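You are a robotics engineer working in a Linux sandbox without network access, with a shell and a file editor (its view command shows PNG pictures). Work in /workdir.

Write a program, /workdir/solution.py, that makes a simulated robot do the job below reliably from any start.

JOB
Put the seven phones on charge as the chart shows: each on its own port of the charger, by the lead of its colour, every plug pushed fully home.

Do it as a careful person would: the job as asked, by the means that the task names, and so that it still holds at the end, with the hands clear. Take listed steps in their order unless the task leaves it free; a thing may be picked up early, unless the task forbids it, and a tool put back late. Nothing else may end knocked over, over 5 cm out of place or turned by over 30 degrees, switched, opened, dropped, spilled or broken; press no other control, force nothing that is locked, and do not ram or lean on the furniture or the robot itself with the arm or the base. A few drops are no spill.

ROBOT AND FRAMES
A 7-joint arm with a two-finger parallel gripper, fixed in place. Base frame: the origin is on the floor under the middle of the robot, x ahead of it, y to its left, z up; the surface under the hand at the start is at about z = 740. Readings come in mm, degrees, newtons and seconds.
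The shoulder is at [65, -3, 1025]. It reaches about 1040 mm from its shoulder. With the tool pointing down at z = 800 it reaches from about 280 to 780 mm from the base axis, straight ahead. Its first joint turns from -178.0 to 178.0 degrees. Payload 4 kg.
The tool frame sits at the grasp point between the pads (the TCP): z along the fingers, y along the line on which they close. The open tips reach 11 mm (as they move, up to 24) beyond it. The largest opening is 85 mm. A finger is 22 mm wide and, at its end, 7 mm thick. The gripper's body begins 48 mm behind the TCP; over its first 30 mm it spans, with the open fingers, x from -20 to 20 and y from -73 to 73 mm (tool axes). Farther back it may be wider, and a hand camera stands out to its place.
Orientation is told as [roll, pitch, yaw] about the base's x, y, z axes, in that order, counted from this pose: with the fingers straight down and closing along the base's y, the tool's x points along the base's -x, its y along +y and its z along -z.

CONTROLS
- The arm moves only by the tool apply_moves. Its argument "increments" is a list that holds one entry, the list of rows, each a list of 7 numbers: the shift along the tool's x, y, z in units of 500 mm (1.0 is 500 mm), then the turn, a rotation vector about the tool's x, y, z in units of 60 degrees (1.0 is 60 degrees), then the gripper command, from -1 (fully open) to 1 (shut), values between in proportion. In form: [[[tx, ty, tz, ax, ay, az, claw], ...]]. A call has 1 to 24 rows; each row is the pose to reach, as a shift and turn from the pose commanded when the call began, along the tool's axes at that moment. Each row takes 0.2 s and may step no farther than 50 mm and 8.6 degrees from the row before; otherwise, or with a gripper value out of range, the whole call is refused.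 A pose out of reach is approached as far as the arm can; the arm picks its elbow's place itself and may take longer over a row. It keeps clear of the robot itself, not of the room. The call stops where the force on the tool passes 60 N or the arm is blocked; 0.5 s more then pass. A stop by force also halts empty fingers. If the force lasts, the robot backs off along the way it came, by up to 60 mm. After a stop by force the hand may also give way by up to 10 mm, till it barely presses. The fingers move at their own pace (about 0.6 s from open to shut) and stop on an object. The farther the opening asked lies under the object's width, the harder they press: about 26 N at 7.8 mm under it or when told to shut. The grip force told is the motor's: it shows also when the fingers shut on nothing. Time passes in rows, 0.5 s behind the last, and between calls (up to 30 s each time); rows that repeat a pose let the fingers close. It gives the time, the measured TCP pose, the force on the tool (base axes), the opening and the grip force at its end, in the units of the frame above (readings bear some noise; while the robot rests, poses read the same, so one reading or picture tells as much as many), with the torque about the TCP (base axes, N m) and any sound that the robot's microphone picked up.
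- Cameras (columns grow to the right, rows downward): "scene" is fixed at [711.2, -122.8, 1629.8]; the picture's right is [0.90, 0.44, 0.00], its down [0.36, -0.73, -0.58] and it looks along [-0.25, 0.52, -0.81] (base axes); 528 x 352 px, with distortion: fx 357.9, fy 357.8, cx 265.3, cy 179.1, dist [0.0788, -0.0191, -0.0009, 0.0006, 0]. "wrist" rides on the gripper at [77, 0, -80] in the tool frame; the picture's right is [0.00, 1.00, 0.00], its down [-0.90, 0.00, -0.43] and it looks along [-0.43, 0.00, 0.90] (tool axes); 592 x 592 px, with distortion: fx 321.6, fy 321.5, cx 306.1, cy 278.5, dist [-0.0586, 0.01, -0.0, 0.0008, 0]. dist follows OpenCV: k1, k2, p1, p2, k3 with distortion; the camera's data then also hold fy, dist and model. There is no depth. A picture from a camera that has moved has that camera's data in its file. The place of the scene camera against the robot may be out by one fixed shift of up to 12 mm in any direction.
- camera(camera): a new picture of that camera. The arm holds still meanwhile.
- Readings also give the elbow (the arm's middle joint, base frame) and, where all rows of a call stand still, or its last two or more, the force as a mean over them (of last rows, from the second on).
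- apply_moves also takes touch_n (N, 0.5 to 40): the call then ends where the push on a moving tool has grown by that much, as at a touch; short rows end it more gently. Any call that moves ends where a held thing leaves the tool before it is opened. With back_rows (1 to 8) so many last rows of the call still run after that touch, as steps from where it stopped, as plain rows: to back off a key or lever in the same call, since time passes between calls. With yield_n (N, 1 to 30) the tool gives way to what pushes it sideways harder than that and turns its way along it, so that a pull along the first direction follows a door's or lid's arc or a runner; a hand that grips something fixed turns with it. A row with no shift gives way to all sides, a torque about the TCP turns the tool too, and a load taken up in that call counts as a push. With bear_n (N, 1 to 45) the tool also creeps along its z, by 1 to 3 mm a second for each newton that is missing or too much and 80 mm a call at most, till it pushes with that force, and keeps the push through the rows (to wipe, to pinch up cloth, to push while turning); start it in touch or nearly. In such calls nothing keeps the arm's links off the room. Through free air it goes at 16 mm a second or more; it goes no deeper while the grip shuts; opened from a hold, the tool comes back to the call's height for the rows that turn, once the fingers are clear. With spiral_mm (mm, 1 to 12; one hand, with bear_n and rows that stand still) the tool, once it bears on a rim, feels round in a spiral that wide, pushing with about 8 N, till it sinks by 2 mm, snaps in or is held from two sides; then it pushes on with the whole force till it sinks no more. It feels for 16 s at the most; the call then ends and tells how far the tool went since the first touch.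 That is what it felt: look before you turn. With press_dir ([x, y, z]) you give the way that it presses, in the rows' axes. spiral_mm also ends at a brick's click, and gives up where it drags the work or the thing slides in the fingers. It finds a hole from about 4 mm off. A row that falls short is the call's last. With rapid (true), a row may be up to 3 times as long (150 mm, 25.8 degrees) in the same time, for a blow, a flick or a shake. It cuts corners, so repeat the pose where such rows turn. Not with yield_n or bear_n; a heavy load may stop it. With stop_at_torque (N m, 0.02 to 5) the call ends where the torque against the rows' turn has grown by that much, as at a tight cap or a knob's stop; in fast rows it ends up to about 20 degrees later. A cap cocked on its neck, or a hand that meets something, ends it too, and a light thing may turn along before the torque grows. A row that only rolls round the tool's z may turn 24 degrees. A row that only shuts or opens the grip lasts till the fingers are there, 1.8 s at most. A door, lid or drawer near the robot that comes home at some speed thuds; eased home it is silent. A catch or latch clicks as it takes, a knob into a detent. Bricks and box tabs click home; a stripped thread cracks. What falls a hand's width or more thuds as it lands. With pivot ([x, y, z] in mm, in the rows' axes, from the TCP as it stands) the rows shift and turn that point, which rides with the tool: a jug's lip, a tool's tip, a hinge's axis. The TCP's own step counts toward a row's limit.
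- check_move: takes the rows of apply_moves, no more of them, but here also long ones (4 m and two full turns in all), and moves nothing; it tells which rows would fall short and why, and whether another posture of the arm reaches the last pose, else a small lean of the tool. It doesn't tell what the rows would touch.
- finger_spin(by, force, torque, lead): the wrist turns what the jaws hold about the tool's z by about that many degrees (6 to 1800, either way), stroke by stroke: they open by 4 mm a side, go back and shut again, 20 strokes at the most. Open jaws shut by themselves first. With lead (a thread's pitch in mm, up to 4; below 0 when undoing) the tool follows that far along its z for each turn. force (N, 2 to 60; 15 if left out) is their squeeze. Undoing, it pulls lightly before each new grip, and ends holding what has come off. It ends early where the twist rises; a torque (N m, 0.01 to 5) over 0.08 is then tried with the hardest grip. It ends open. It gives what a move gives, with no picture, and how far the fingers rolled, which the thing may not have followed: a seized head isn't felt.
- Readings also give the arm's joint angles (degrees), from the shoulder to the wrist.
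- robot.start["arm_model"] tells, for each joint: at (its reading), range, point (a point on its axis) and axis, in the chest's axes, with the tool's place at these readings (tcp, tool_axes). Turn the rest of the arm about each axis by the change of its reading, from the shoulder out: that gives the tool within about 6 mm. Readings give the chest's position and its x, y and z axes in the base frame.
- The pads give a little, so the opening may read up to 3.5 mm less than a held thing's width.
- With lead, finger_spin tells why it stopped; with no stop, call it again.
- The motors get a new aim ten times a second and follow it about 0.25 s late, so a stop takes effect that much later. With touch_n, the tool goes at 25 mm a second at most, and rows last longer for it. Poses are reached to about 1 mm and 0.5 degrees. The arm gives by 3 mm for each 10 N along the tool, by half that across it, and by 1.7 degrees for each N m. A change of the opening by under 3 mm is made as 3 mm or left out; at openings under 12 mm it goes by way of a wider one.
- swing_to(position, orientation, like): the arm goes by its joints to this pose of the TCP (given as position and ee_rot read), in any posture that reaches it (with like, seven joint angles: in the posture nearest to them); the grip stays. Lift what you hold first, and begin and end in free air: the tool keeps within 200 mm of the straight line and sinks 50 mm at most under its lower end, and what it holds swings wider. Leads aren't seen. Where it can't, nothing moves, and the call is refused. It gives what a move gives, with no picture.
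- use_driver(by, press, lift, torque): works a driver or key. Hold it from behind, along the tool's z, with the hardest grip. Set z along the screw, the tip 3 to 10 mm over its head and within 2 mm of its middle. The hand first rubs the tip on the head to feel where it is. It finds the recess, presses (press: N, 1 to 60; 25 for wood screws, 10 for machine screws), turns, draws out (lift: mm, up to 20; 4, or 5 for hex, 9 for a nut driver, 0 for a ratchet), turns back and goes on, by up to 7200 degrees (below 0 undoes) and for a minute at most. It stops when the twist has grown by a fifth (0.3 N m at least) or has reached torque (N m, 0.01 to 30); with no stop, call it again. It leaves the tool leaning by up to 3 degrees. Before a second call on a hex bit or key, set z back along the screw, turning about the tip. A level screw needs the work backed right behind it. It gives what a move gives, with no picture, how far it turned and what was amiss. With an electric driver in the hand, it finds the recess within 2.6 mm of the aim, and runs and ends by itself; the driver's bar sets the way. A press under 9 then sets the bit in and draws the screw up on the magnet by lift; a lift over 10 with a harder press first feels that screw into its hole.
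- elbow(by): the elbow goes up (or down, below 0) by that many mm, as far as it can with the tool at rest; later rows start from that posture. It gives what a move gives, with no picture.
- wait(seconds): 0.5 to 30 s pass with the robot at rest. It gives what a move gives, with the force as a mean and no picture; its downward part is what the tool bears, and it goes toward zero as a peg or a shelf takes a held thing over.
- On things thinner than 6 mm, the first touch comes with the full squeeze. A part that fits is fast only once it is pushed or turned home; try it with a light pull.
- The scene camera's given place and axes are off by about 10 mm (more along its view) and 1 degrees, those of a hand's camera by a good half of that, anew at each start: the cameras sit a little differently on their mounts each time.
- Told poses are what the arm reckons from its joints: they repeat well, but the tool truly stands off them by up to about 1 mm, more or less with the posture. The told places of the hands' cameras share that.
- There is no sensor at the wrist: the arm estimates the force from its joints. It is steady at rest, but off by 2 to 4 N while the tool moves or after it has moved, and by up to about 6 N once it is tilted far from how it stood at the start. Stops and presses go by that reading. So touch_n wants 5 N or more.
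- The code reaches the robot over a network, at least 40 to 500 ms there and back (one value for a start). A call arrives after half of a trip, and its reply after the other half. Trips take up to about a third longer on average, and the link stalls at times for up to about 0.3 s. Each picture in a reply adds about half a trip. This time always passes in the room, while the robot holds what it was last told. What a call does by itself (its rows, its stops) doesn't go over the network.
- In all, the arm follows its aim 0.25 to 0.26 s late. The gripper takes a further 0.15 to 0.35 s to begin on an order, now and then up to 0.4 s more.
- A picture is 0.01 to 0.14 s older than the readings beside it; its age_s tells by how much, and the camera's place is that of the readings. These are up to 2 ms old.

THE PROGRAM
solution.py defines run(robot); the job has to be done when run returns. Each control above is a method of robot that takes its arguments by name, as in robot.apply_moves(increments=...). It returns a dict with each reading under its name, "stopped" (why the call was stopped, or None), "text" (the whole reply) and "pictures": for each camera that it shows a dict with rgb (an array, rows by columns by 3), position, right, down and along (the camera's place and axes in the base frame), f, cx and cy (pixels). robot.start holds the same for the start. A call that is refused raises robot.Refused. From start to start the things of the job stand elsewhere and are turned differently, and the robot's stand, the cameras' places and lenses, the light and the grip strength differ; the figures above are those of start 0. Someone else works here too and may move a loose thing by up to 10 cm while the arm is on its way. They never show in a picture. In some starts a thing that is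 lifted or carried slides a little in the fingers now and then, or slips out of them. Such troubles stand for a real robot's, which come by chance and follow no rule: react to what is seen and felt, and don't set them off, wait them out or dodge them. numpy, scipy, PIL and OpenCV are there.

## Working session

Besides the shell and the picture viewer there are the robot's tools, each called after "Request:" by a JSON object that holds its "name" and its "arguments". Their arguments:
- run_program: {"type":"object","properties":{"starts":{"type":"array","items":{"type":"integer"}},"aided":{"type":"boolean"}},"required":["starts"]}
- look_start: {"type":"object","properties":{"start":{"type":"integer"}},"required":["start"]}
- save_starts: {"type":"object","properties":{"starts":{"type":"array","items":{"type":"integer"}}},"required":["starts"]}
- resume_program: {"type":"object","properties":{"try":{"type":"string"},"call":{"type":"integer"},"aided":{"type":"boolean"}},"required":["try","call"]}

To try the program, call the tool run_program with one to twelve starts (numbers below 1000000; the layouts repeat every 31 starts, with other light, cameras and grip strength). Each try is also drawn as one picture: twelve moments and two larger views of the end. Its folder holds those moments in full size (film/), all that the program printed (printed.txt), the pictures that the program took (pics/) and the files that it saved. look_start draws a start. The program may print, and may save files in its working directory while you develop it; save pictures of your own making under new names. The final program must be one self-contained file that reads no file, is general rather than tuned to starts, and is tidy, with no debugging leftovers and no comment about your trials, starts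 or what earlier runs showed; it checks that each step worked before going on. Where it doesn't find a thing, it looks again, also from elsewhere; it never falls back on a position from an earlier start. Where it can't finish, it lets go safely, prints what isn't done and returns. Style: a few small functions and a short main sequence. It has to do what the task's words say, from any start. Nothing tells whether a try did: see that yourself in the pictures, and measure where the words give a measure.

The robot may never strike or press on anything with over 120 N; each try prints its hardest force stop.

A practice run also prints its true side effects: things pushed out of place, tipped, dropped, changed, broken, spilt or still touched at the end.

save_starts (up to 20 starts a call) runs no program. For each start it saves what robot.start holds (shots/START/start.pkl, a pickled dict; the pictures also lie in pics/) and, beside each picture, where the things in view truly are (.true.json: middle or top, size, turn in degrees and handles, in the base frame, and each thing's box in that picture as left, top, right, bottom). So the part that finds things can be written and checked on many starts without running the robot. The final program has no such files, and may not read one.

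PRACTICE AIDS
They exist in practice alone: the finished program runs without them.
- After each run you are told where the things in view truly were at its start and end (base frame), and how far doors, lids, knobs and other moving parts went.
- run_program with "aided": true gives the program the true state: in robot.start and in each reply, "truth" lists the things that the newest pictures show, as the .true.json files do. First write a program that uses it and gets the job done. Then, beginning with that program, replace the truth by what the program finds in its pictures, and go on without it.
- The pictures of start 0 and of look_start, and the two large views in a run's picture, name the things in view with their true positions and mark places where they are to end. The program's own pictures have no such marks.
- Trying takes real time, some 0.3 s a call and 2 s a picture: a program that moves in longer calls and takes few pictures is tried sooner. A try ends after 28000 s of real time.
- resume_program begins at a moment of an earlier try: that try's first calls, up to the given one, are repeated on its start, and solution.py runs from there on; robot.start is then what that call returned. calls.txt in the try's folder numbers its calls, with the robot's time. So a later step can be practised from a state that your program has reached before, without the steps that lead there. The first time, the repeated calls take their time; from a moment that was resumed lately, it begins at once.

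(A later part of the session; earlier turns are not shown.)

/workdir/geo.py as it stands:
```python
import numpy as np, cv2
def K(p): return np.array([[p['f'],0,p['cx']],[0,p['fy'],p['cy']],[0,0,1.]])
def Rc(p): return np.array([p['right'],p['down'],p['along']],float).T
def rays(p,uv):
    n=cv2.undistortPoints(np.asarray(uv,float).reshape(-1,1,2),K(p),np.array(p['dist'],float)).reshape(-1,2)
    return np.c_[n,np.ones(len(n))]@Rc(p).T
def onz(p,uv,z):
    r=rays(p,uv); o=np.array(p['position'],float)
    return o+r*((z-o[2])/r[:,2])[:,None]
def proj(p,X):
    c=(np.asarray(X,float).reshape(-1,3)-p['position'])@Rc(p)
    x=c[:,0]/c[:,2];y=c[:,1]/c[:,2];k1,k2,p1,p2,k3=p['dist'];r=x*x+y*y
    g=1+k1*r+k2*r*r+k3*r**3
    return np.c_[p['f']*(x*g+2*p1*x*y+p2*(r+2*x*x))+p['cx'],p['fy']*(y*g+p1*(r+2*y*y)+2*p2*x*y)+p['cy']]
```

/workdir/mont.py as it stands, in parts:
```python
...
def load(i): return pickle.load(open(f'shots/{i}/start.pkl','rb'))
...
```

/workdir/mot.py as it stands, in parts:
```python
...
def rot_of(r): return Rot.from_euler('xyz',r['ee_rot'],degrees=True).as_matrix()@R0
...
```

Request:
{"name": "run_program", "arguments": {"starts": [0]}}

```text
start 0: the program ran to its end; ended at 106 s after 81 calls; force stops 0; side effects: none; picture: runs/005_start0/film.png
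truly, at the start (base frame, mm): white phone lead middle [73.0, 573.0, 742.0]; wide white plug middle [179.0, 594.0, 744.0], turned -67.0 degrees; small white plug middle [161.0, 634.0, 744.0], turned -67.0 degrees; red phone lead middle [186.0, 542.0, 742.0]; wide red plug middle [293.0, 548.0, 744.0], turned -75.0 degrees; small red plug middle [281.0, 590.0, 744.0], turned -75.0 degrees; yellow phone lead middle [324.0, 431.0, 742.0]; wide yellow plug middle [396.0, 514.0, 744.0], turned -32.0 degrees; round yellow plug middle [358.0, 534.0, 744.0], turned -30.0 degrees; blue phone lead middle [369.0, 388.0, 744.0]; wide blue plug middle [473.0, 416.0, 744.0], turned -64.0 degrees; small blue plug middle [452.0, 456.0, 744.0], turned -65.0 degrees; orange phone lead middle [450.0, 320.0, 742.0]; wide orange plug middle [539.0, 381.0, 744.0], turned -67.0 degrees; small orange plug middle [556.0, 340.0, 744.0], turned -67.0 degrees; green phone lead middle [509.0, 182.0, 743.0]
truly, at the end (base frame, mm): wide white plug middle [179.0, 594.0, 744.0], turned -67.0 degrees; small white plug middle [161.0, 634.0, 744.0], turned -67.0 degrees; red phone lead middle [186.0, 542.0, 742.0]; wide red plug middle [293.0, 548.0, 744.0], turned -75.0 degrees; small red plug middle [281.0, 590.0, 744.0], turned -75.0 degrees; yellow phone lead middle [324.0, 431.0, 742.0]; wide yellow plug middle [396.0, 514.0, 744.0], turned -32.0 degrees; round yellow plug middle [358.0, 534.0, 744.0], turned -30.0 degrees; blue phone lead middle [369.0, 388.0, 744.0]; wide blue plug middle [473.0, 416.0, 744.0], turned -64.0 degrees; small blue plug middle [452.0, 456.0, 744.0], turned -65.0 degrees; orange phone lead middle [450.0, 320.0, 742.0]; wide orange plug middle [539.0, 381.0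, 744.0], turned -67.0 degrees; small orange plug middle [556.0, 340.0, 744.0], turned -67.0 degrees; green phone lead middle [509.0, 182.0, 743.0]; wide green plug middle [593.0, 250.0, 744.0], turned -63.0 degrees
3, 156.5] [-0.4, -1.5, -0.3]
(0, -0.3, 0) [497.4 418.7 809.7] [489.9, 410.6, 827.5] [0.2, -2.2, 45.0] [23.7, 55.9, -42.0, 72.3, 38.3, 63.3, 156.5] [-0.5, -1.4, -0.2]
t: 70.6
position: [490.1, 410.2, 827.3]
ee_rot: [0.2, -2.2, 45.0]
wrist_force: [-1.8, -0.1, 0.3]
wrist_torque: [0.31, -0.11, 0.21]
gripper_width: 84.8
grip_force: 0.0
joint angles: [15.5, 68.1, -70.3, 71.8, 63.8, 77.8, 143.8]
elbow: [436.9, 94.2, 1187.9]
chest position: [-0.0, 0.1, 1024.8]
chest axes: [[1.0, 0.0, 0.0], [0.0, 1.0, 0.0], [0.0, 0.0, 1.0]]
(0, 0, 50) [497.4 418.7 859.7] [488.2, 408.4, 877.4] [0.2, -2.2, 45.0] [15.6, 63.9, -71.8, 69.4, 60.3, 81.9, 145.9] [423.8, 90.8, 1215.1]
(0, 0, -50) [497.4 418.7 809.7] [489.7, 409.8, 827.2] [0.1, -2.1, 45.0] [15.5, 68.0, -70.2, 71.9, 63.7, 77.7, 143.9] [436.1, 94.0, 1188.1]
(-50, 0, 0) [447.4 418.7 809.7] [439.5, 409.5, 826.7] [0.0, -2.3, 45.0] [15.8, 65.2, -70.0, 81.0, 63.2, 74.3, 135.7] [427.9, 94.2, 1207.0]
(50, 0, 0) [497.4 418.7 809.7] [489.7, 410.0, 827.6] [0.2, -2.1, 45.0] [15.5, 67.9, -70.1, 71.8, 63.5, 77.7, 144.0] [436.0, 93.8, 1188.0]
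t: 92.6
position: [497.3, 418.2, 909.5]
ee_rot: [-0.2, -0.1, 45.1]
wrist_force: [-0.3, 0.1, -0.7]
wrist_torque: [0.07, -0.13, 0.08]
gripper_width: 84.8
grip_force: 0.0
joint angles: [61.6, 50.2, 40.9, 62.4, -30.9, 77.2, -160.1]
elbow: [221.1, 283.9, 1291.0]
chest position: [-0.0, 0.1, 1024.8]
chest axes: [[1.0, 0.0, 0.0], [0.0, 1.0, 0.0], [0.0, 0.0, 1.0]]
(0, 0, 50) [497.3 418.2 959.5] [497.9, 418.3, 959.2] [-0.3, -0.2, 45.1] [60.8, 48.0, 41.5, 56.8, -29.5, 84.1, -161.9] [220.0, 272.2, 1303.1]
(0, 0, -50) [497.3 418.2 909.5] [497.0, 419.1, 910.0] [-0.2, -0.2, 45.1] [61.5, 50.1, 40.5, 62.3, -30.6, 77.1, -160.3] [222.0, 283.0, 1291.0]
(-50, 0, 0) [447.3 418.2 909.5] [447.7, 418.4, 910.1] [-0.2, -0.2, 45.0] [68.2, 46.0, 42.4, 72.1, -30.4, 72.8, -161.1] [180.1, 280.9, 1314.1]
(50, 0, 0) [497.3 418.2 909.5] [497.1, 419.3, 910.7] [-0.1, 0.0, 45.1] [61.7, 50.4, 41.3, 62.0, -31.3, 77.7, -160.1] [220.9, 284.0, 1290.1]
(0, -20, 0, 220, 0.0) [-0.   0.2 -0.6] [ 0.06  0.2  -0.03] [72.9, 42.4, 48.8, 96.1, -52.5, 43.1, -136.5] [-1.5, 2.0, 0.8] 84.8
(30, -20, 0, 220, 0.0) [0.2 0.7 0. ] [0.19 0.34 0.24] [55.4, 42.1, 36.1, 89.1, -51.1, 51.6, -102.6] [-1.9, 0.2, -0.7] 84.8
(55, -15, 0, 220, 0.0) [0.1 0.2 0.2] [ 0.08  0.11 -0.17] [49.1, 48.4, 32.1, 71.0, -41.8, 66.8, -89.9] [-0.7, -0.3, -0.8] 84.8
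(30, -30, 0, 220, 0.0) [0.1 1.  1.3] [ 0.26  0.2  -0.15] [46.6, 38.5, 27.2, 101.1, -66.9, 42.3, -81.2] [-1.9, 1.0, -1.1] 84.8
```

```bash
cd /workdir; cat $(ls -d runs/* | tail -1)/printed.txt
```

```text
(0, 0, 0, 300, 0.0) [-0.1  0.5  0.8] [0.14 0.   0.1 ] [37.1, 43.6, -14.5, 58.5, 10.1, 78.8, 175.4] [0.7, 0.8, -0.3] 85.1
(0, -20, 0, 300, 0.0) [-0.1 -0.3 -0.3] [ 0.2   0.06 -0.03] [24.0, 26.9, -26.8, 101.5, 21.1, 35.4, 163.6] [-0.5, 1.4, 0.8] 85.1
(0, -20, 0, 220, 0.0) [-0.3  0.5  1.1] [ 0.2   0.06 -0.03] [28.7, 37.5, -23.0, 94.3, 25.8, 32.5, 160.4] [-1.0, 0.5, 0.0] 85.1
(-30, -20, 0, 220, 0.0) [-0.4 -0.1  1. ] [ 0.18  0.05 -0.23] [48.8, 38.1, -6.0, 89.2, 25.3, 39.4, 123.9] [0.0, 0.1, 0.0] 85.1
(-55, -15, 0, 220, 0.0) [0.3 0.3 0. ] [-0.19  0.03 -0.15] [53.8, 45.5, -0.3, 71.2, 16.3, 57.9, 107.8] [-0.1, 0.3, 0.4] 85.1
(-30, -30, 0, 220, 0.0) [ 0.  -0.6  0.3] [-0.03  0.1   0.2 ] [62.9, 35.9, 8.1, 102.1, 38.4, 24.3, 105.1] [-1.3, 1.5, 0.4] 85.1
(-10, -35, 0, 220, 0.0) [-0.1 -0.5  0.4] [-0.02 -0.26  0.18] [66.2, 33.8, 23.2, 116.7, 54.2, -4.7, 109.5] [-2.2, 2.6, 0.3] 85.1
(-10, -20, 20, 220, 0.0) [-1.1  0.4 -0.5] [-0.08 -0.05 -0.03] [-2.4, 51.9, -56.6, 94.4, 38.2, 34.4, 156.6] [-2.1, 0.9, 0.4] 85.1
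(-10, -20, -20, 220, 0.0) [0.8 0.  0.3] [ 0.19 -0.11  0.03] [48.1, 46.3, -24.3, 82.5, 54.1, 59.7, 115.8] [0.2, 1.4, 0.9] 85.1
(-10, -20, 0, 220, 80) [ 0.2 -0.   0.4] [0.15 0.11 0.07] [34.8, 41.5, -34.8, 91.6, 47.5, 42.5, 123.1] [-0.7, 0.9, 0.2] 85.1
(-10, -20, 0, 220, -60) [-0.5  0.6  0.1] [0.23 0.16 0.1 ] [15.9, 42.1, -38.9, 93.1, 45.8, 39.2, 139.5] [-2.3, 1.6, -0.5] 85.1
('claw', -1) [-7.2 -8.4 16. ] [ 1.77 -1.34  0.25] [87.7, 82.3, -40.0, 4.4, 33.9, 99.5, 134.0] [-0.7, 0.6, 0.1] 85.1
('claw', -0.5) [-7.2 -8.4 16. ] [ 1.77 -1.34  0.25] [87.7, 82.3, -40.0, 4.4, 33.9, 99.5, 134.0] [-0.8, 0.5, 0.1] 64.0
('claw', 0) [-7.2 -8.4 16. ] [ 1.77 -1.34  0.25] [87.7, 82.3, -40.0, 4.4, 33.9, 99.5, 134.0] [-0.8, 0.5, 0.2] 41.9
('claw', 0.3) [-7.2 -8.4 16. ] [ 1.77 -1.34  0.25] [87.7, 82.3, -40.0, 4.4, 33.9, 99.5, 134.0] [-0.8, 0.6, 0.1] 30.1
('claw', 0.5) [-7.2 -8.4 16. ] [ 1.77 -1.34  0.25] [87.7, 82.3, -40.0, 4.4, 33.9, 99.5, 134.0] [-0.8, 0.6, 0.1] 21.1
('claw', 0.62) [-7.2 -8.4 16. ] [ 1.77 -1.34  0.25] [87.7, 82.3, -40.0, 4.4, 33.9, 99.5, 134.0] [-0.8, 0.6, 0.2] 16.0
('claw', 0.75) [-7.2 -8.4 16. ] [ 1.77 -1.34  0.25] [87.7, 82.3, -40.0, 4.4, 33.9, 99.5, 134.0] [-0.9, 0.6, 0.1] 9.9
('claw', 1) [-7.2 -8.4 16. ] [ 1.77 -1.34  0.25] [87.7, 82.3, -40.0, 4.4, 33.9, 99.5, 134.0] [-0.9, 0.6, 0.1] 0.0
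(0.3, 0, 0) [498.  418.7 810. ] [490.0, 409.5, 827.3] [0.2, -2.2, 45.0] [23.6, 55.9, -42.0, 72.3, 38.3, 63.3, 156.6] [-0.8, -0.5, 0.4]
(0.3, 0, 0) [498.3 418.7 810. ] [490.0, 409.5, 827.4] [0.2, -2.2, 45.0] [23.6, 55.9, -42.0, 72.3, 38.3, 63.3, 156.6] [-0.9, -0.4, 0.3]
(0.3, 0, 0) [498.6 418.7 810. ] [491.1, 410.1, 827.5] [0.2, -2.2, 45.0] [23.6, 56.0, -42.0, 72.1, 38.3, 63.4, 156.7] [-1.5, 0.3, 0.6]
(-0.3, 0, 0) [498.3 418.7 810. ] [491.1, 410.1, 827.5] [0.2, -2.2, 45.0] [23.6, 56.0, -42.0, 72.1, 38.3, 63.4, 156.7] [-1.5, 0.2, 0.6]
(-0.3, 0, 0) [498.  418.7 810. ] [490.0, 409.7, 827.5] [0.2, -2.2, 45.0] [23.6, 55.9, -42.0, 72.4, 38.3, 63.3, 156.6] [0.0, 0.3, 0.3]
(-0.3, 0, 0) [497.7 418.7 810. ] [490.0, 409.7, 827.6] [0.2, -2.2, 45.0] [23.6, 55.9, -42.0, 72.3, 38.3, 63.3, 156.6] [0.1, 0.3, 0.2]
(-0.3, 0, 0) [497.4 418.7 810. ] [490.0, 409.7, 827.5] [0.2, -2.2, 45.0] [23.6, 55.9, -42.0, 72.3, 38.3, 63.3, 156.6] [0.1, 0.4, 0.4]
(0, 0, 0.3) [497.4 418.7 810.3] [490.0, 409.7, 827.6] [0.2, -2.2, 45.0] [23.6, 55.9, -42.0, 72.3, 38.3, 63.3, 156.6] [0.0, 0.3, 0.3]
(0, 0, 0.3) [497.4 418.7 810.6] [489.9, 409.5, 828.7] [0.2, -2.2, 45.0] [23.6, 55.8, -42.0, 72.3, 38.3, 63.4, 156.6] [0.2, -0.3, 0.0]
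(0, 0, 0.3) [497.4 418.7 810.9] [489.9, 409.5, 828.7] [0.2, -2.2, 45.0] [23.6, 55.8, -42.0, 72.3, 38.3, 63.4, 156.6] [0.2, -0.4, 0.0]
(0, 0, -0.3) [497.4 418.7 810.6] [489.9, 409.5, 828.6] [0.2, -2.2, 45.0] [23.6, 55.8, -42.0, 72.3, 38.3, 63.4, 156.6] [0.3, -0.4, 0.0]
(0, 0, -0.3) [497.4 418.7 810.3] [489.9, 409.5, 828.6] [0.2, -2.2, 45.0] [23.6, 55.8, -42.0, 72.3, 38.3, 63.4, 156.6] [0.2, -0.4, -0.1]
(0, 0, -0.3) [497.4 418.7 810. ] [489.9, 410.6, 827.4] [0.2, -2.2, 45.0] [23.7, 55.9, -41.9, 72.2, 38.3, 63.3, 156.5] [-0.4, -1.4, -0.2]
(0, 0, -0.3) [497.4 418.7 809.7] [489.9, 410.6, 827.6] [0.2, -2.2, 45.0] [23.7, 55.9, -42.0, 72.3, 38.3, 63.3, 156.5] [-0.5, -1.4, -0.2]
(0, 0.3, 0) [497.4 419.  809.7] [489.9, 410.6, 827.5] [0.2, -2.2, 45.0] [23.7, 55.9, -42.0, 72.3, 38.3, 63.3, 156.5] [-0.4, -1.5, -0.3]
(0, 0.3, 0) [497.4 419.3 809.7] [489.9, 410.6, 827.5] [0.2, -2.2, 45.0] [23.7, 55.9, -42.0, 72.3, 38.3, 63.3, 156.5] [-0.5, -1.4, -0.2]
(0, 0.3, 0) [497.4 419.6 809.7] [489.9, 410.6, 827.5] [0.2, -2.2, 45.0] [23.7, 55.9, -42.0, 72.3, 38.3, 63.3, 156.5] [-0.5, -1.4, -0.3]
(0, -0.3, 0) [497.4 419.3 809.7] [489.9, 410.6, 827.5] [0.2, -2.2, 45.0] [23.7, 55.9, -42.0, 72.3, 38.3, 63.3, 156.5] [-0.5, -1.5, -0.3]
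(0, -0.3, 0) [497.4 419.  809.7] [489.9, 410.6, 827.5] [0.2, -2.2, 45.0] [23.7, 55.9, -42.0, 72.3, 38.3, 63.3, 156.5] [-0.4, -1.5, -0.3]
(0, -0.3, 0) [497.4 418.7 809.7] [489.9, 410.6, 827.5] [0.2, -2.2, 45.0] [23.7, 55.9, -42.0, 72.3, 38.3, 63.3, 156.5] [-0.5, -1.4, -0.2]
t: 70.6
position: [490.1, 410.2, 827.3]
ee_rot: [0.2, -2.2, 45.0]
wrist_force: [-1.8, -0.1, 0.3]
wrist_torque: [0.31, -0.11, 0.21]
gripper_width: 84.8
grip_force: 0.0
joint angles: [15.5, 68.1, -70.3, 71.8, 63.8, 77.8, 143.8]
elbow: [436.9, 94.2, 1187.9]
chest position: [-0.0, 0.1, 1024.8]
chest axes: [[1.0, 0.0, 0.0], [0.0, 1.0, 0.0], [0.0, 0.0, 1.0]]
(0, 0, 50) [497.4 418.7 859.7] [488.2, 408.4, 877.4] [0.2, -2.2, 45.0] [15.6, 63.9, -71.8, 69.4, 60.3, 81.9, 145.9] [423.8, 90.8, 1215.1]
(0, 0, -50) [497.4 418.7 809.7] [489.7, 409.8, 827.2] [0.1, -2.1, 45.0] [15.5, 68.0, -70.2, 71.9, 63.7, 77.7, 143.9] [436.1, 94.0, 1188.1]
(-50, 0, 0) [447.4 418.7 809.7] [439.5, 409.5, 826.7] [0.0, -2.3, 45.0] [15.8, 65.2, -70.0, 81.0, 63.2, 74.3, 135.7] [427.9, 94.2, 1207.0]
(50, 0, 0) [497.4 418.7 809.7] [489.7, 410.0, 827.6] [0.2, -2.1, 45.0] [15.5, 67.9, -70.1, 71.8, 63.5, 77.7, 144.0] [436.0, 93.8, 1188.0]
t: 92.6
position: [497.3, 418.2, 909.5]
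ee_rot: [-0.2, -0.1, 45.1]
wrist_force: [-0.3, 0.1, -0.7]
wrist_torque: [0.07, -0.13, 0.08]
gripper_width: 84.8
grip_force: 0.0
joint angles: [61.6, 50.2, 40.9, 62.4, -30.9, 77.2, -160.1]
elbow: [221.1, 283.9, 1291.0]
chest position: [-0.0, 0.1, 1024.8]
chest axes: [[1.0, 0.0, 0.0], [0.0, 1.0, 0.0], [0.0, 0.0, 1.0]]
(0, 0, 50) [497.3 418.2 959.5] [497.9, 418.3, 959.2] [-0.3, -0.2, 45.1] [60.8, 48.0, 41.5, 56.8, -29.5, 84.1, -161.9] [220.0, 272.2, 1303.1]
(0, 0, -50) [497.3 418.2 909.5] [497.0, 419.1, 910.0] [-0.2, -0.2, 45.1] [61.5, 50.1, 40.5, 62.3, -30.6, 77.1, -160.3] [222.0, 283.0, 1291.0]
(-50, 0, 0) [447.3 418.2 909.5] [447.7, 418.4, 910.1] [-0.2, -0.2, 45.0] [68.2, 46.0, 42.4, 72.1, -30.4, 72.8, -161.1] [180.1, 280.9, 1314.1]
(50, 0, 0) [497.3 418.2 909.5] [497.1, 419.3, 910.7] [-0.1, 0.0, 45.1] [61.7, 50.4, 41.3, 62.0, -31.3, 77.7, -160.1] [220.9, 284.0, 1290.1]
(0, -20, 0, 220, 0.0) [-0.   0.2 -0.6] [ 0.06  0.2  -0.03] [72.9, 42.4, 48.8, 96.1, -52.5, 43.1, -136.5] [-1.5, 2.0, 0.8] 84.8
(30, -20, 0, 220, 0.0) [0.2 0.7 0. ] [0.19 0.34 0.24] [55.4, 42.1, 36.1, 89.1, -51.1, 51.6, -102.6] [-1.9, 0.2, -0.7] 84.8
(55, -15, 0, 220, 0.0) [0.1 0.2 0.2] [ 0.08  0.11 -0.17] [49.1, 48.4, 32.1, 71.0, -41.8, 66.8, -89.9] [-0.7, -0.3, -0.8] 84.8
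(30, -30, 0, 220, 0.0) [0.1 1.  1.3] [ 0.26  0.2  -0.15] [46.6, 38.5, 27.2, 101.1, -66.9, 42.3, -81.2] [-1.9, 1.0, -1.1] 84.8
```

```bash
cd /workdir; python3 - <<'E'
import pickle,cv2,numpy as np
from mot import *
from geo import *
V=pickle.load(open('runs/005_start0/views.pkl','rb'))
print(V[0][3]['ctext'])
for tag,p,R,s in V:
    w=s['pictures']['wrist'];R=rot_of(s)
    t=R.T@(w['position']-np.array(s['position'])); Q=R.T@Rc(w)
    print(tag,np.round(t,1),np.round(Rot.from_matrix(Q).as_euler('xyz',degrees=True),2),w['age_s'])
ims=[cv2.flip(v[3]['pictures']['wrist']['rgb'][:,:,::-1],-1) for v in V]
cv2.imwrite('v/a.png',np.vstack([np.hstack(ims[1:4]),np.hstack(ims[6:9])]))
cv2.imwrite('v/b.png',np.vstack([np.hstack([ims[11],ims[13],ims[15]]),np.hstack(ims[16:19])]))
E
```

```text
taken
(0, 0, 0, 300, 0.0) [ 76.3   0.5 -80.8] [-2.555e+01 -3.000e-02  9.005e+01] 0.034
(0, -20, 0, 300, 0.0) [ 76.1   0.5 -80.3] [-2.547e+01  1.000e-02  8.999e+01] 0.022
(0, -20, 0, 220, 0.0) [ 76.2   0.2 -80.2] [-2.547e+01 -1.000e-02  9.001e+01] 0.027
(-30, -20, 0, 220, 0.0) [ 76.3   1.5 -80.7] [-2.553e+01  5.000e-02  8.995e+01] 0.033
(-55, -15, 0, 220, 0.0) [ 76.8   1.1 -80.4] [-2.551e+01  4.000e-02  8.998e+01] 0.034
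(-30, -30, 0, 220, 0.0) [ 75.7   1.1 -80.1] [-2.550e+01 -1.000e-02  9.007e+01] 0.037
(-10, -35, 0, 220, 0.0) [ 75.9   1.  -80.2] [-2.544e+01 -7.000e-02  9.007e+01] 0.047
(-10, -20, 20, 220, 0.0) [ 75.9   0.4 -80.3] [-2.552e+01 -5.000e-02  8.999e+01] 0.04
(-10, -20, -20, 220, 0.0) [ 76.    0.3 -80.6] [-2.553e+01  2.000e-02  8.998e+01] 0.037
(-10, -20, 0, 220, 80) [ 76.    0.5 -80.2] [-2.550e+01 -5.000e-02  9.007e+01] 0.049
(-10, -20, 0, 220, -60) [ 76.6  -0.1 -79.9] [-25.49  -0.1   90.05] 0.045
('claw', -1) [ 76.3   0.4 -80.5] [-2.547e+01  1.000e-02  9.006e+01] 0.045
('claw', -0.5) [ 76.3   0.3 -80.5] [-2.547e+01  1.000e-02  9.006e+01] 0.026
('claw', 0) [ 76.3   0.3 -80.5] [-2.547e+01  1.000e-02  9.006e+01] 0.038
('claw', 0.3) [ 76.3   0.3 -80.5] [-2.547e+01  1.000e-02  9.006e+01] 0.033
('claw', 0.5) [ 76.3   0.3 -80.5] [-2.547e+01  1.000e-02  9.006e+01] 0.029
('claw', 0.62) [ 76.3   0.3 -80.5] [-2.547e+01  1.000e-02  9.006e+01] 0.05
('claw', 0.75) [ 76.3   0.3 -80.5] [-2.547e+01  1.000e-02  9.006e+01] 0.022
('claw', 1) [ 76.3   0.3 -80.5] [-2.547e+01  1.000e-02  9.006e+01] 0.031
(0, -20, 0, 220, 0.0) [ 75.7   0.5 -80.3] [-2.550e+01 -3.000e-02  8.997e+01] 0.022
(30, -20, 0, 220, 0.0) [ 76.3  -0.  -79.7] [-2.554e+01 -4.000e-02  9.011e+01] 0.028
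(55, -15, 0, 220, 0.0) [ 75.7  -0.2 -80.2] [-2.546e+01  3.000e-02  8.999e+01] 0.036
(30, -30, 0, 220, 0.0) [ 75.7  -0.2 -80. ] [-2.548e+01  2.000e-02  8.995e+01] 0.022
```

View /workdir/v/a.png

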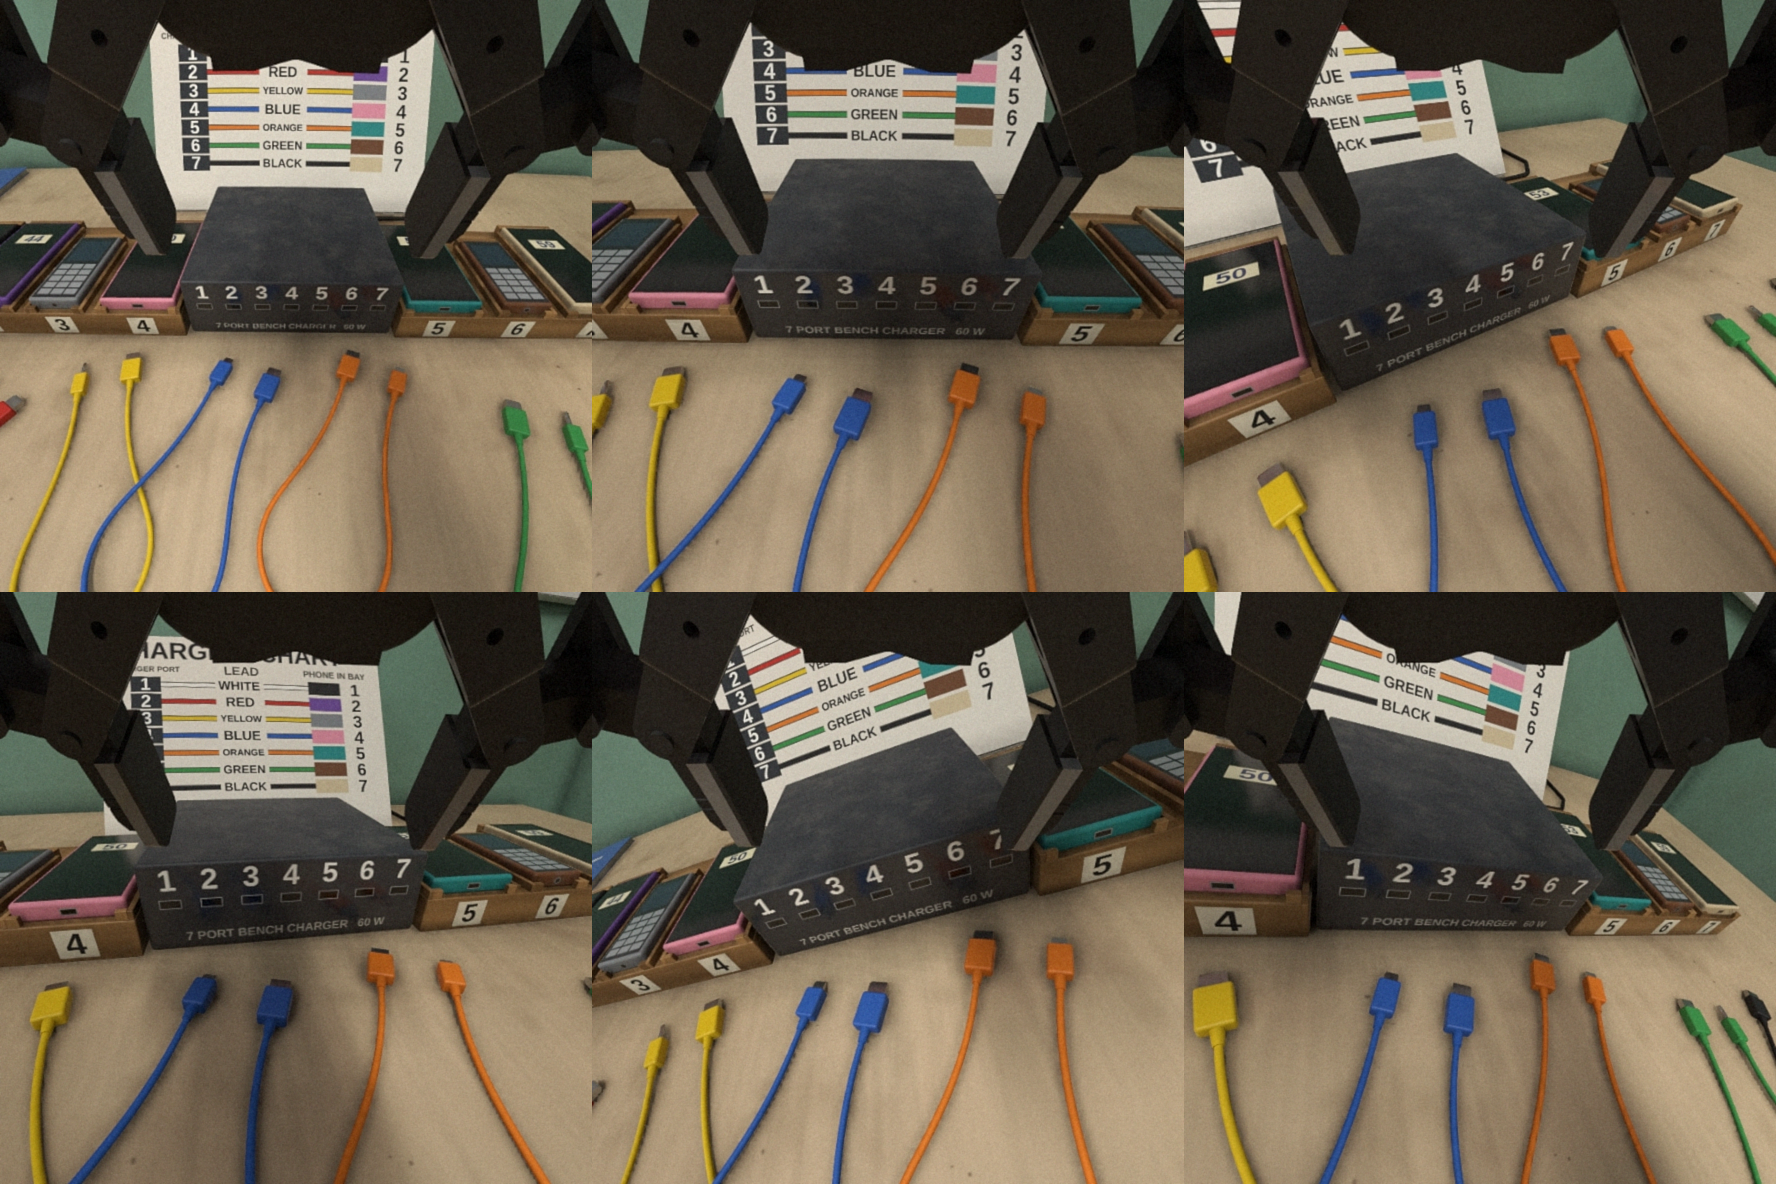

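View /workdir/v/b.png

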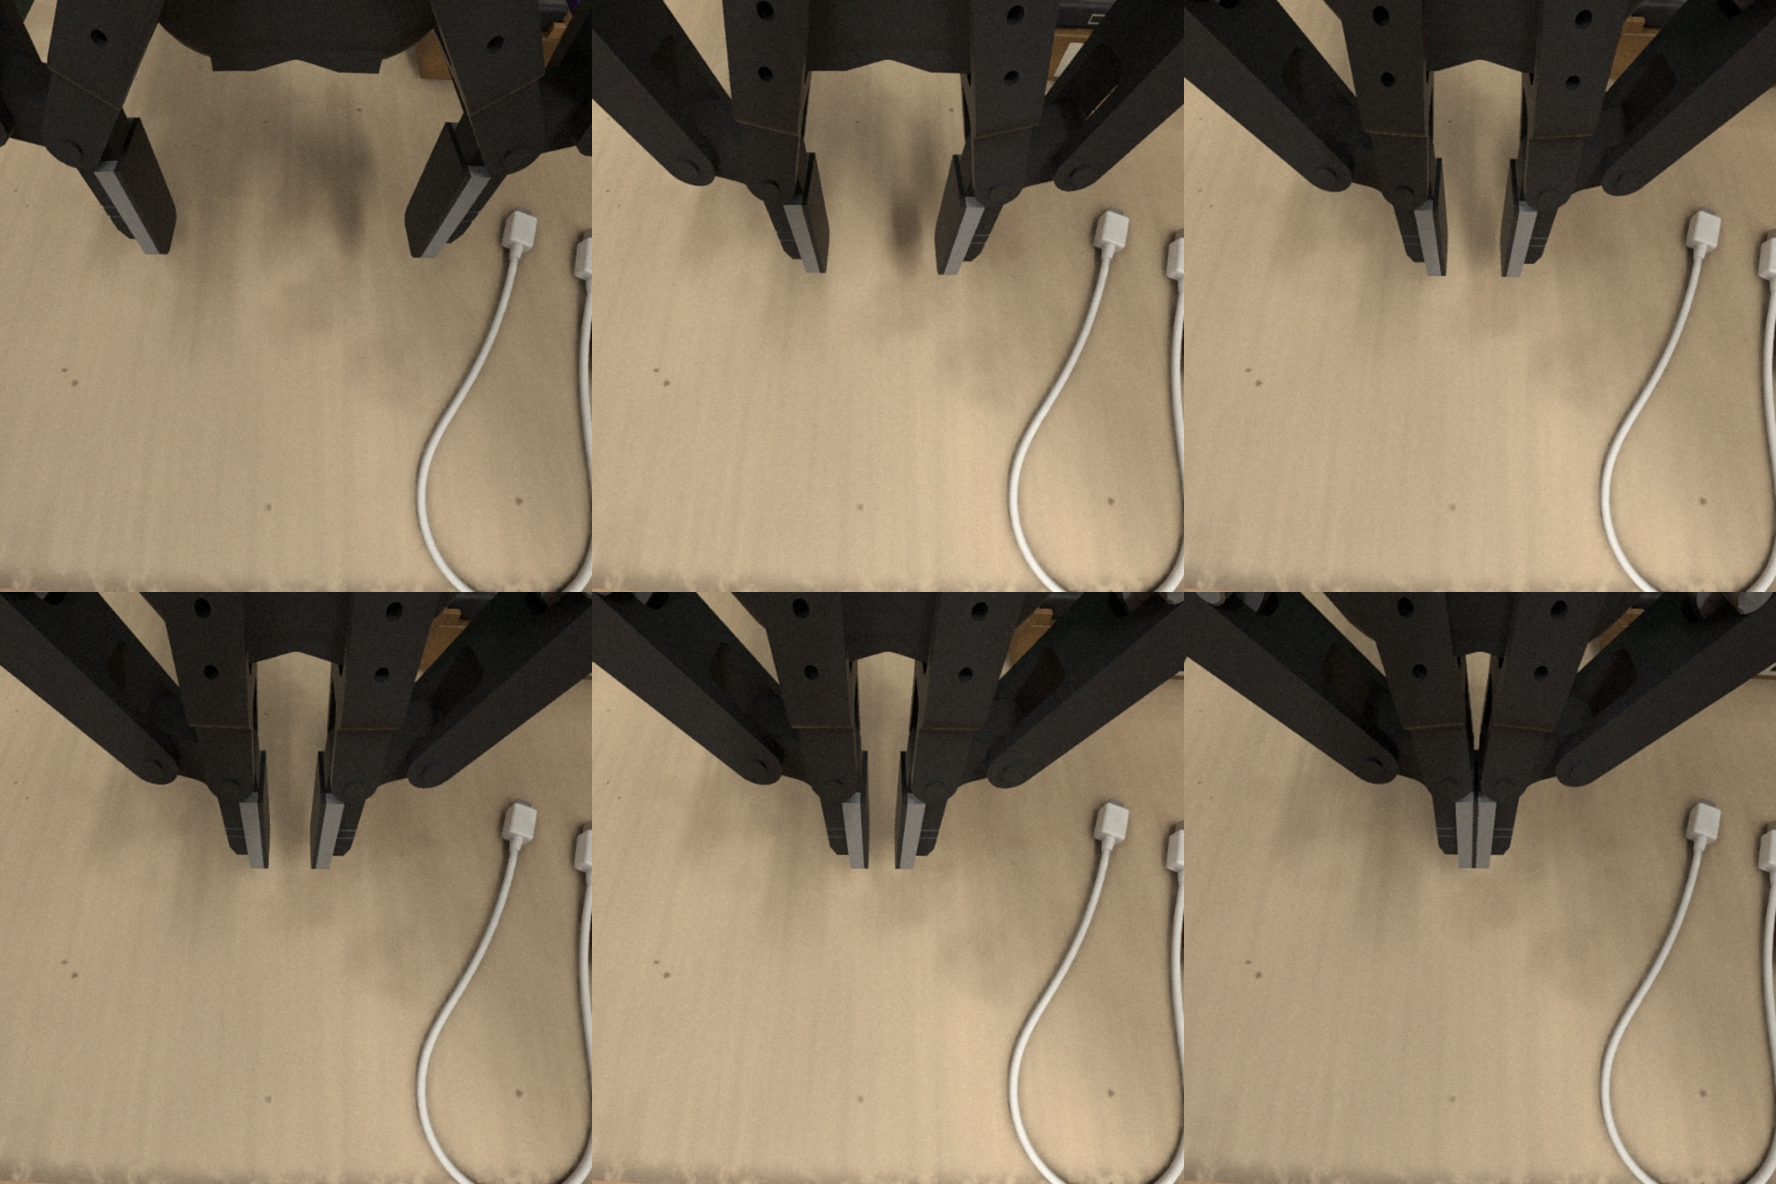

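```bash
cd /workdir; cat > ba.py <<'E'
import pickle,cv2,numpy as np
from mot import *
from geo import *
from scipy.optimize import least_squares
from scipy.sparse import lil_matrix
Q0=Rot.from_euler('xyz',[-25.5,0,90],degrees=True).as_matrix(); T0=np.array([76.6,0,-80.4])
def feats(p):
    g=cv2.cvtColor(p['rgb'],cv2.COLOR_RGB2GRAY)
    g=(255*(g/255.)**0.6).astype(np.uint8)
    k,d=cv2.SIFT_create(3000,contrastThreshold=0.02,enable_precise_upscale=True).detectAndCompute(g,None)
    d=np.sqrt(d/d.sum(1,keepdims=True))
    return np.array([q.pt for q in k]),d
def norm(p,uv): return cv2.undistortPoints(np.asarray(uv,float).reshape(-1,1,2),K(p),np.array(p['dist'],float)).reshape(-1,2)
def tracks(P):
    F=[feats(p) for p in P]; par={}
    def find(a):
        while par.setdefault(a,a)!=a: a=par[a]
        return a
    for i in range(len(P)):
        for j in range(i):
            m=cv2.BFMatcher().knnMatch(F[i][1],F[j][1],k=2)
            m=[a for a,b in m if a.distance<0.75*b.distance]
            if not m: continue
            a=np.array([q.queryIdx for q in m]);b=np.array([q.trainIdx for q in m])
            ua,ub=F[i][0][a],F[j][0][b]
            ra,rb=rays(P[i],ua),rays(P[j],ub); d=P[i]['position']-P[j]['position']
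            n=np.cross(ra,rb); e=np.abs(n@d)/np.linalg.norm(n,axis=1)
            ok=(e<8)&(np.linalg.norm(ua-ub,axis=1)>3)
            for x,y in zip(a[ok],b[ok]): par[find((i,tuple(F[i][0][x])))]=find((j,tuple(F[j][0][y])))
    G={}
    for a in list(par): G.setdefault(find(a),[]).append(a)
    return [g for g in G.values() if len(g)>=3 and len({i for i,_ in g})==len(g)]
def tri(Cs,D):
    D=D/np.linalg.norm(D,axis=1)[:,None]
    A=np.eye(3)[None]-D[:,:,None]*D[:,None,:]
    return np.linalg.solve(A.sum(0),np.einsum('nij,nj->i',A,Cs))
def solve(P,poses,T,free=0.):
    # poses: list of (position, R) of nominal camera
    vi=np.array([i for g in T for i,_ in g]); ti=np.array([k for k,g in enumerate(T) for _ in g])
    n=norm(P[0],[u for g in T for _,u in g])
    Cs=np.array([c for c,_ in poses]); Rs=np.array([r for _,r in poses])
    X=np.array([tri(Cs[vi[ti==k]],np.einsum('nij,nj->ni',Rs[vi[ti==k]],np.c_[n[ti==k],np.ones((ti==k).sum())])) for k in range(len(T))])
    N=len(P)
    def res(x):
        dR=Rot.from_rotvec(x[3:6],degrees=True).as_matrix(); e=x[6:6+6*N].reshape(N,6); Y=x[6+6*N:].reshape(-1,3)
        C=Cs+Rs@x[:3]+e[:,:3]*free; R=Rot.from_rotvec(e[:,3:]*free*0.1,degrees=True).as_matrix()@Rs@dR
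        c=np.einsum('nji,nj->ni',R[vi],Y[ti]-C[vi])
        return np.r_[((c[:,:2]/c[:,2:]-n)*321.6).ravel(),e.ravel()*0.3]
    S=lil_matrix((2*len(vi)+6*N,6+6*N+3*len(T)),dtype=int)
    for k in range(len(vi)):
        S[2*k:2*k+2,:6]=1;S[2*k:2*k+2,6+6*vi[k]:12+6*vi[k]]=1;S[2*k:2*k+2,6+6*N+3*ti[k]:9+6*N+3*ti[k]]=1
    for k in range(6*N): S[2*len(vi)+k,6+k]=1
    x=np.r_[np.zeros(6+6*N),X.ravel()]
    for fs in (3,0.5):
        o=least_squares(res,x,jac_sparsity=S,loss='cauchy',f_scale=fs,x_scale='jac',max_nfev=60);x=o.x
    r=np.linalg.norm(res(x)[:2*len(vi)].reshape(-1,2),axis=1)
    return x[:6],x[6:6+6*N].reshape(N,6)*free,np.median(r),x[6+6*N:].reshape(-1,3)
if __name__=='__main__':
    V=pickle.load(open('runs/005_start0/views.pkl','rb')); V=V[:11]+V[19:]
    P=[v[3]['pictures']['wrist'] for v in V]
    T=tracks(P); print(len(T),sum(map(len,T)))
    np.set_printoptions(precision=2,suppress=True)
    A=[(p['position'],Rc(p)) for p in P]
    B=[(np.array(v[3]['position'])+rot_of(v[3])@T0,Rc(p)) for v,p in zip(V,P)]
    for nm,ps in (('cam',A),('tcp',B)):
        for fr in (0,0.7):
            x,e,r,X=solve(P,ps,T,fr); print(nm,fr,x,Q0@x[:3],r); 
            if fr: print(e*[1,1,1,.1,.1,.1])
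E
time python3 ba.py
```

```text
653 3059
cam 0 [ 0.  0.  0. -0.  0. -0.] [-0.  0.  0.] 1.3712946995483037
cam 0.7 [ 0.  0.  0. -0.  0. -0.] [-0.  0.  0.] 1.3712946381927973
[[ 0.  0.  0.  0. -0.  0.]
 [ 0.  0.  0.  0. -0.  0.]
 [-0.  0. -0.  0.  0.  0.]
 [ 0. -0. -0. -0. -0. -0.]
 [ 0. -0. -0. -0. -0. -0.]
 [ 0. -0.  0. -0. -0. -0.]
 [-0. -0.  0. -0. -0. -0.]
 [ 0. -0.  0. -0. -0. -0.]
 [-0.  0. -0.  0.  0.  0.]
 [ 0.  0.  0.  0. -0.  0.]
 [-0. -0. -0. -0.  0. -0.]
 [-0.  0. -0. -0.  0.  0.]
 [-0.  0.  0.  0.  0.  0.]
 [-0. -0.  0.  0.  0.  0.]
 [-0. -0. -0. -0.  0.  0.]]
tcp 0 [ 0.  0.  0. -0.  0. -0.] [-0.  0. -0.] 1.3680880097471606
tcp 0.7 [ 0.  0.  0. -0.  0. -0.] [-0.  0. -0.] 1.367585400615236
[[ 0.  0.  0.  0. -0.  0.]
 [ 0.  0.  0.  0. -0.  0.]
 [-0. -0. -0. -0.  0.  0.]
 [ 0. -0.  0. -0. -0. -0.]
 [ 0. -0. -0. -0. -0. -0.]
 [ 0. -0.  0. -0. -0. -0.]
 [-0.  0.  0.  0. -0.  0.]
 [ 0. -0.  0.  0. -0. -0.]
 [-0.  0. -0.  0.  0.  0.]
 [ 0.  0.  0.  0. -0.  0.]
 [-0. -0. -0. -0.  0. -0.]
 [-0.  0. -0.  0.  0.  0.]
 [-0. -0. -0.  0.  0.  0.]
 [-0. -0.  0.  0.  0.  0.]
 [-0. -0. -0. -0.  0.  0.]]
real	0m7.579s
user	0m10.206s
sys	0m0.244s
```

```bash
cd /workdir; python3 - <<'E'
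s=open('ba.py').read()
a=s.index('def solve'); b=s.index("if __name__")
s=s[:a]+'''def solve(P,poses,T,free=0.,rfree=0.1):
    vi=np.array([i for g in T for i,_ in g]); ti=np.array([k for k,g in enumerate(T) for _ in g])
    n=norm(P[0],[u for g in T for _,u in g]); d0=np.c_[n,np.ones(len(n))]; d0/=np.linalg.norm(d0,axis=1)[:,None]
    Cs=np.array([c for c,_ in poses]); Rs=np.array([r for _,r in poses]); N=len(P)
    w=np.ones(len(vi)); st={}
    def model(x):
        dR=Rot.from_rotvec(x[3:6],degrees=True).as_matrix(); e=x[6:].reshape(N,6) if free else np.zeros((N,6))
        C=(Cs+Rs@x[:3]+e[:,:3]*free)[vi]; R=(Rot.from_rotvec(e[:,3:]*rfree,degrees=True).as_matrix()@Rs@dR)[vi]
        D=np.einsum('nij,nj->ni',R,d0); A=(np.eye(3)-D[:,:,None]*D[:,None,:])*(w**2)[:,None,None]
        M=np.zeros((len(T),3,3)); b=np.zeros((len(T),3)); np.add.at(M,ti,A); np.add.at(b,ti,np.einsum('nij,nj->ni',A,C))
        Y=np.linalg.solve(M+1e-12*np.eye(3),b[:,:,None])[:,:,0]
        c=np.einsum('nji,nj->ni',R,Y[ti]-C); st['Y']=Y
        return (c[:,:2]/c[:,2:]-n)*321.6,e
    def res(x):
        r,e=model(x); return np.r_[(r*w[:,None]).ravel(),e.ravel()*0.3]
    x=np.zeros(6+(6*N if free else 0))
    for fs in (4,2,1,0.5,0.5,0.5):
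        r=np.linalg.norm(model(x)[0],axis=1); w=1/np.sqrt(1+(r/fs)**2)**2
        x=least_squares(res,x,max_nfev=3).x
    r,e=model(x)
    return x[:6],e*([free]*3+[rfree]*3),np.median(np.linalg.norm(r,axis=1)),st['Y']
'''+s[b:].replace("e*[1,1,1,.1,.1,.1]","e")
open('ba.py','w').write(s)
E
time python3 ba.py
```

```text
653 3059
cam 0 [-0.23  4.58  1.89 -0.41  0.57 -1.16] [-4.95 -0.23 -0.27] 1.0424792031178443
cam 0.7 [ 1.04  1.06 -0.78 -0.56 -0.11 -0.9 ] [-0.63  1.04 -1.16] 1.0189618349473002
[[-0.14  0.5  -0.75  0.04 -0.02 -0.04]
 [ 0.63  1.13 -0.15  0.02  0.01 -0.02]
 [ 0.18  0.87 -0.46 -0.07 -0.02 -0.14]
 [ 0.53  0.42 -0.88  0.07 -0.04 -0.01]
 [ 0.41 -0.2   0.58  0.    0.01  0.02]
 [ 0.14  0.37  0.44  0.04 -0.06  0.03]
 [ 0.1   0.64  0.3   0.    0.08  0.09]
 [-0.33  1.31  1.01 -0.06  0.05  0.08]
 [ 0.2   0.41 -0.13  0.12 -0.06  0.02]
 [ 0.5   0.52 -0.46  0.05 -0.04 -0.01]
 [ 1.04  1.03 -1.24  0.03 -0.14  0.14]
 [-0.36  0.66  0.67  0.16  0.08  0.06]
 [ 0.46  2.48 -1.43  0.19  0.08  0.02]
 [-1.12 -0.04 -0.53  0.08 -0.13 -0.01]
 [ 0.37  0.35  0.29  0.04  0.13  0.1 ]]
tcp 0 [ 2.08 -0.11  1.46 -0.64 -0.02 -0.7 ] [-0.53  2.08  1.37] 0.651324825361352
tcp 0.7 [ 1.63  1.06 -0.13 -0.4  -0.21 -0.65] [-0.9   1.63 -0.57] 0.811424056239342
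[[-0.1  -0.46  0.19  0.06  0.07 -0.09]
 [ 0.47 -0.58  0.22  0.03  0.04  0.07]
 [-0.   -1.32  0.21 -0.05  0.04 -0.01]
 [-0.41  0.3   0.53  0.   -0.03  0.01]
 [ 0.29 -0.08  0.26  0.06 -0.02 -0.1 ]
 [ 0.35  0.36  0.14 -0.07 -0.12  0.01]
 [ 0.21 -0.11  0.55 -0.14 -0.06  0.07]
 [-0.53 -0.67  1.1  -0.04 -0.01 -0.1 ]
 [ 1.16  0.75 -1.29 -0.09 -0.12  0.03]
 [ 0.4   0.31 -0.27  0.   -0.01 -0.03]
 [ 0.84 -0.49 -1.44  0.02 -0.06  0.  ]
 [-0.07 -0.12  1.16  0.06  0.05 -0.23]
 [-1.26  1.2  -2.11  0.    0.02 -0.04]
 [-1.06 -0.07 -0.26 -0.08  0.02 -0.04]
 [ 0.08  0.21 -0.35 -0.09 -0.    0.02]]
real	0m9.743s
user	0m18.305s
sys	0m0.196s
```

```bash
cd /workdir; python3 - <<'E'
s=open('ba.py').read()
a=s.index('def solve'); b=s.index("if __name__")
s=s[:a]+'''def solve(P,poses,T,free=0.,rfree=0.1):
    Cs=np.array([c for c,_ in poses]); Rs=np.array([r for _,r in poses]); N=len(P)
    vi0=np.array([i for g in T for i,_ in g]); ti0=np.array([k for k,g in enumerate(T) for _ in g])
    n0=norm(P[0],[u for g in T for _,u in g]); st={}
    def model(x,keep):
        vi,n=vi0[keep],n0[keep]; ti=np.unique(ti0[keep],return_inverse=True)[1]
        d0=np.c_[n,np.ones(len(n))]; d0/=np.linalg.norm(d0,axis=1)[:,None]
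        dR=Rot.from_rotvec(x[3:6],degrees=True).as_matrix(); e=x[6:].reshape(N,6) if free else np.zeros((N,6))
        C=(Cs+Rs@x[:3]+e[:,:3]*free)[vi]; R=(Rot.from_rotvec(e[:,3:]*rfree,degrees=True).as_matrix()@Rs@dR)[vi]
        D=np.einsum('nij,nj->ni',R,d0); A=(np.eye(3)-D[:,:,None]*D[:,None,:])
        M=np.zeros((ti.max()+1,3,3)); b=np.zeros((ti.max()+1,3)); np.add.at(M,ti,A); np.add.at(b,ti,np.einsum('nij,nj->ni',A,C))
        Y=np.linalg.solve(M+1e-12*np.eye(3),b[:,:,None])[:,:,0]
        c=np.einsum('nji,nj->ni',R,Y[ti]-C); st['Y']=Y; st['z']=c[:,2]
        return (c[:,:2]/c[:,2:]-n)*321.6,e
    x=np.zeros(6+(6*N if free else 0)); al=np.ones(len(vi0),bool)
    for lim in (10,5,3,2,1.2,1.2):
        r=np.linalg.norm(model(x,al)[0],axis=1); bad=(r>lim)|(st['z']<100)|(st['z']>700)
        keep=~np.isin(ti0,ti0[bad])
        def res(x):
            r,e=model(x,keep); return np.r_[r.ravel(),e.ravel()*0.3]
        for it in range(2):
            r=res(x); J=np.array([(res(x+1e-4*d)-r)/1e-4 for d in np.eye(len(x))]).T
            w=1/(1+(r/(lim/3))**2); x=x-np.linalg.solve(J.T@(J*w[:,None]),J.T@(w*r))
    r,e=model(x,keep)
    return x[:6],e*([free]*3+[rfree]*3),(np.median(np.linalg.norm(r,axis=1)),keep.sum()),st['Y']
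'''+s[b:]
open('ba.py','w').write(s)
E
time python3 ba.py
```

```text
653 3059
cam 0 [ 1.7   1.42  0.29 -0.58 -0.03 -0.7 ] [-1.41  1.7  -0.35] (np.float64(0.32284285606396923), np.int64(1669))
cam 0.7 [ 1.31  1.34 -0.22 -0.54  0.03 -0.79] [-1.11  1.31 -0.78] (np.float64(0.25993402998531945), np.int64(1674))
[[ 0.01 -0.3  -0.17  0.04 -0.01 -0.03]
 [ 0.25 -0.02  0.05  0.01  0.   -0.  ]
 [ 0.02  0.16 -0.03 -0.01 -0.02  0.  ]
 [-0.11  0.08  0.06 -0.01 -0.   -0.01]
 [-0.14  0.02  0.42 -0.    0.03 -0.05]
 [-0.11  0.16  0.1  -0.04 -0.05  0.  ]
 [ 0.15 -0.21  0.01 -0.01 -0.    0.06]
 [ 0.06  0.1  -0.18  0.01  0.01 -0.02]
 [-0.01  0.12 -0.    0.02 -0.01  0.  ]
 [-0.08 -0.01  0.09  0.    0.01  0.01]
 [ 0.29  0.08 -0.04 -0.03 -0.01 -0.01]
 [-0.03 -0.02 -0.17 -0.01  0.02  0.  ]
 [-0.08 -0.01  0.19  0.   -0.    0.02]
 [-0.23 -0.02 -0.06 -0.02 -0.03 -0.01]
 [ 0.03 -0.15 -0.21  0.    0.04  0.02]]
tcp 0 [ 1.86  0.25  1.32 -0.63  0.05 -0.71] [-0.79  1.86  1.08] (np.float64(0.3894466409178991), np.int64(1301))
tcp 0.7 [ 1.28  0.64  0.71 -0.54  0.04 -0.81] [-0.89  1.28  0.37] (np.float64(0.25999402257026427), np.int64(1674))
[[-0.06 -0.28 -0.12  0.03 -0.01 -0.03]
 [ 0.24 -0.01 -0.03  0.01  0.   -0.  ]
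 [-0.02 -0.13 -0.16 -0.01 -0.02  0.  ]
 [-0.46  0.68  0.33 -0.   -0.01 -0.01]
 [-0.21  0.09  0.32  0.    0.02 -0.05]
 [ 0.22  0.53  0.25 -0.03 -0.05  0.  ]
 [-0.16  0.07  0.25 -0.   -0.    0.07]
 [ 0.31 -0.12  0.02  0.01  0.01 -0.02]
 [-0.01  0.05  0.18  0.02 -0.02  0.  ]
 [ 0.15 -0.21  0.07  0.    0.01  0.01]
 [ 0.3  -0.59 -0.52 -0.03 -0.01 -0.01]
 [ 0.11  0.17 -0.04 -0.01  0.02  0.  ]
 [-0.18 -0.25 -0.4  -0.01  0.    0.02]
 [-0.56  0.24 -0.08 -0.03 -0.02 -0.01]
 [ 0.18 -0.1  -0.16 -0.    0.04  0.02]]
real	0m5.226s
user	0m9.492s
sys	0m0.156s
```

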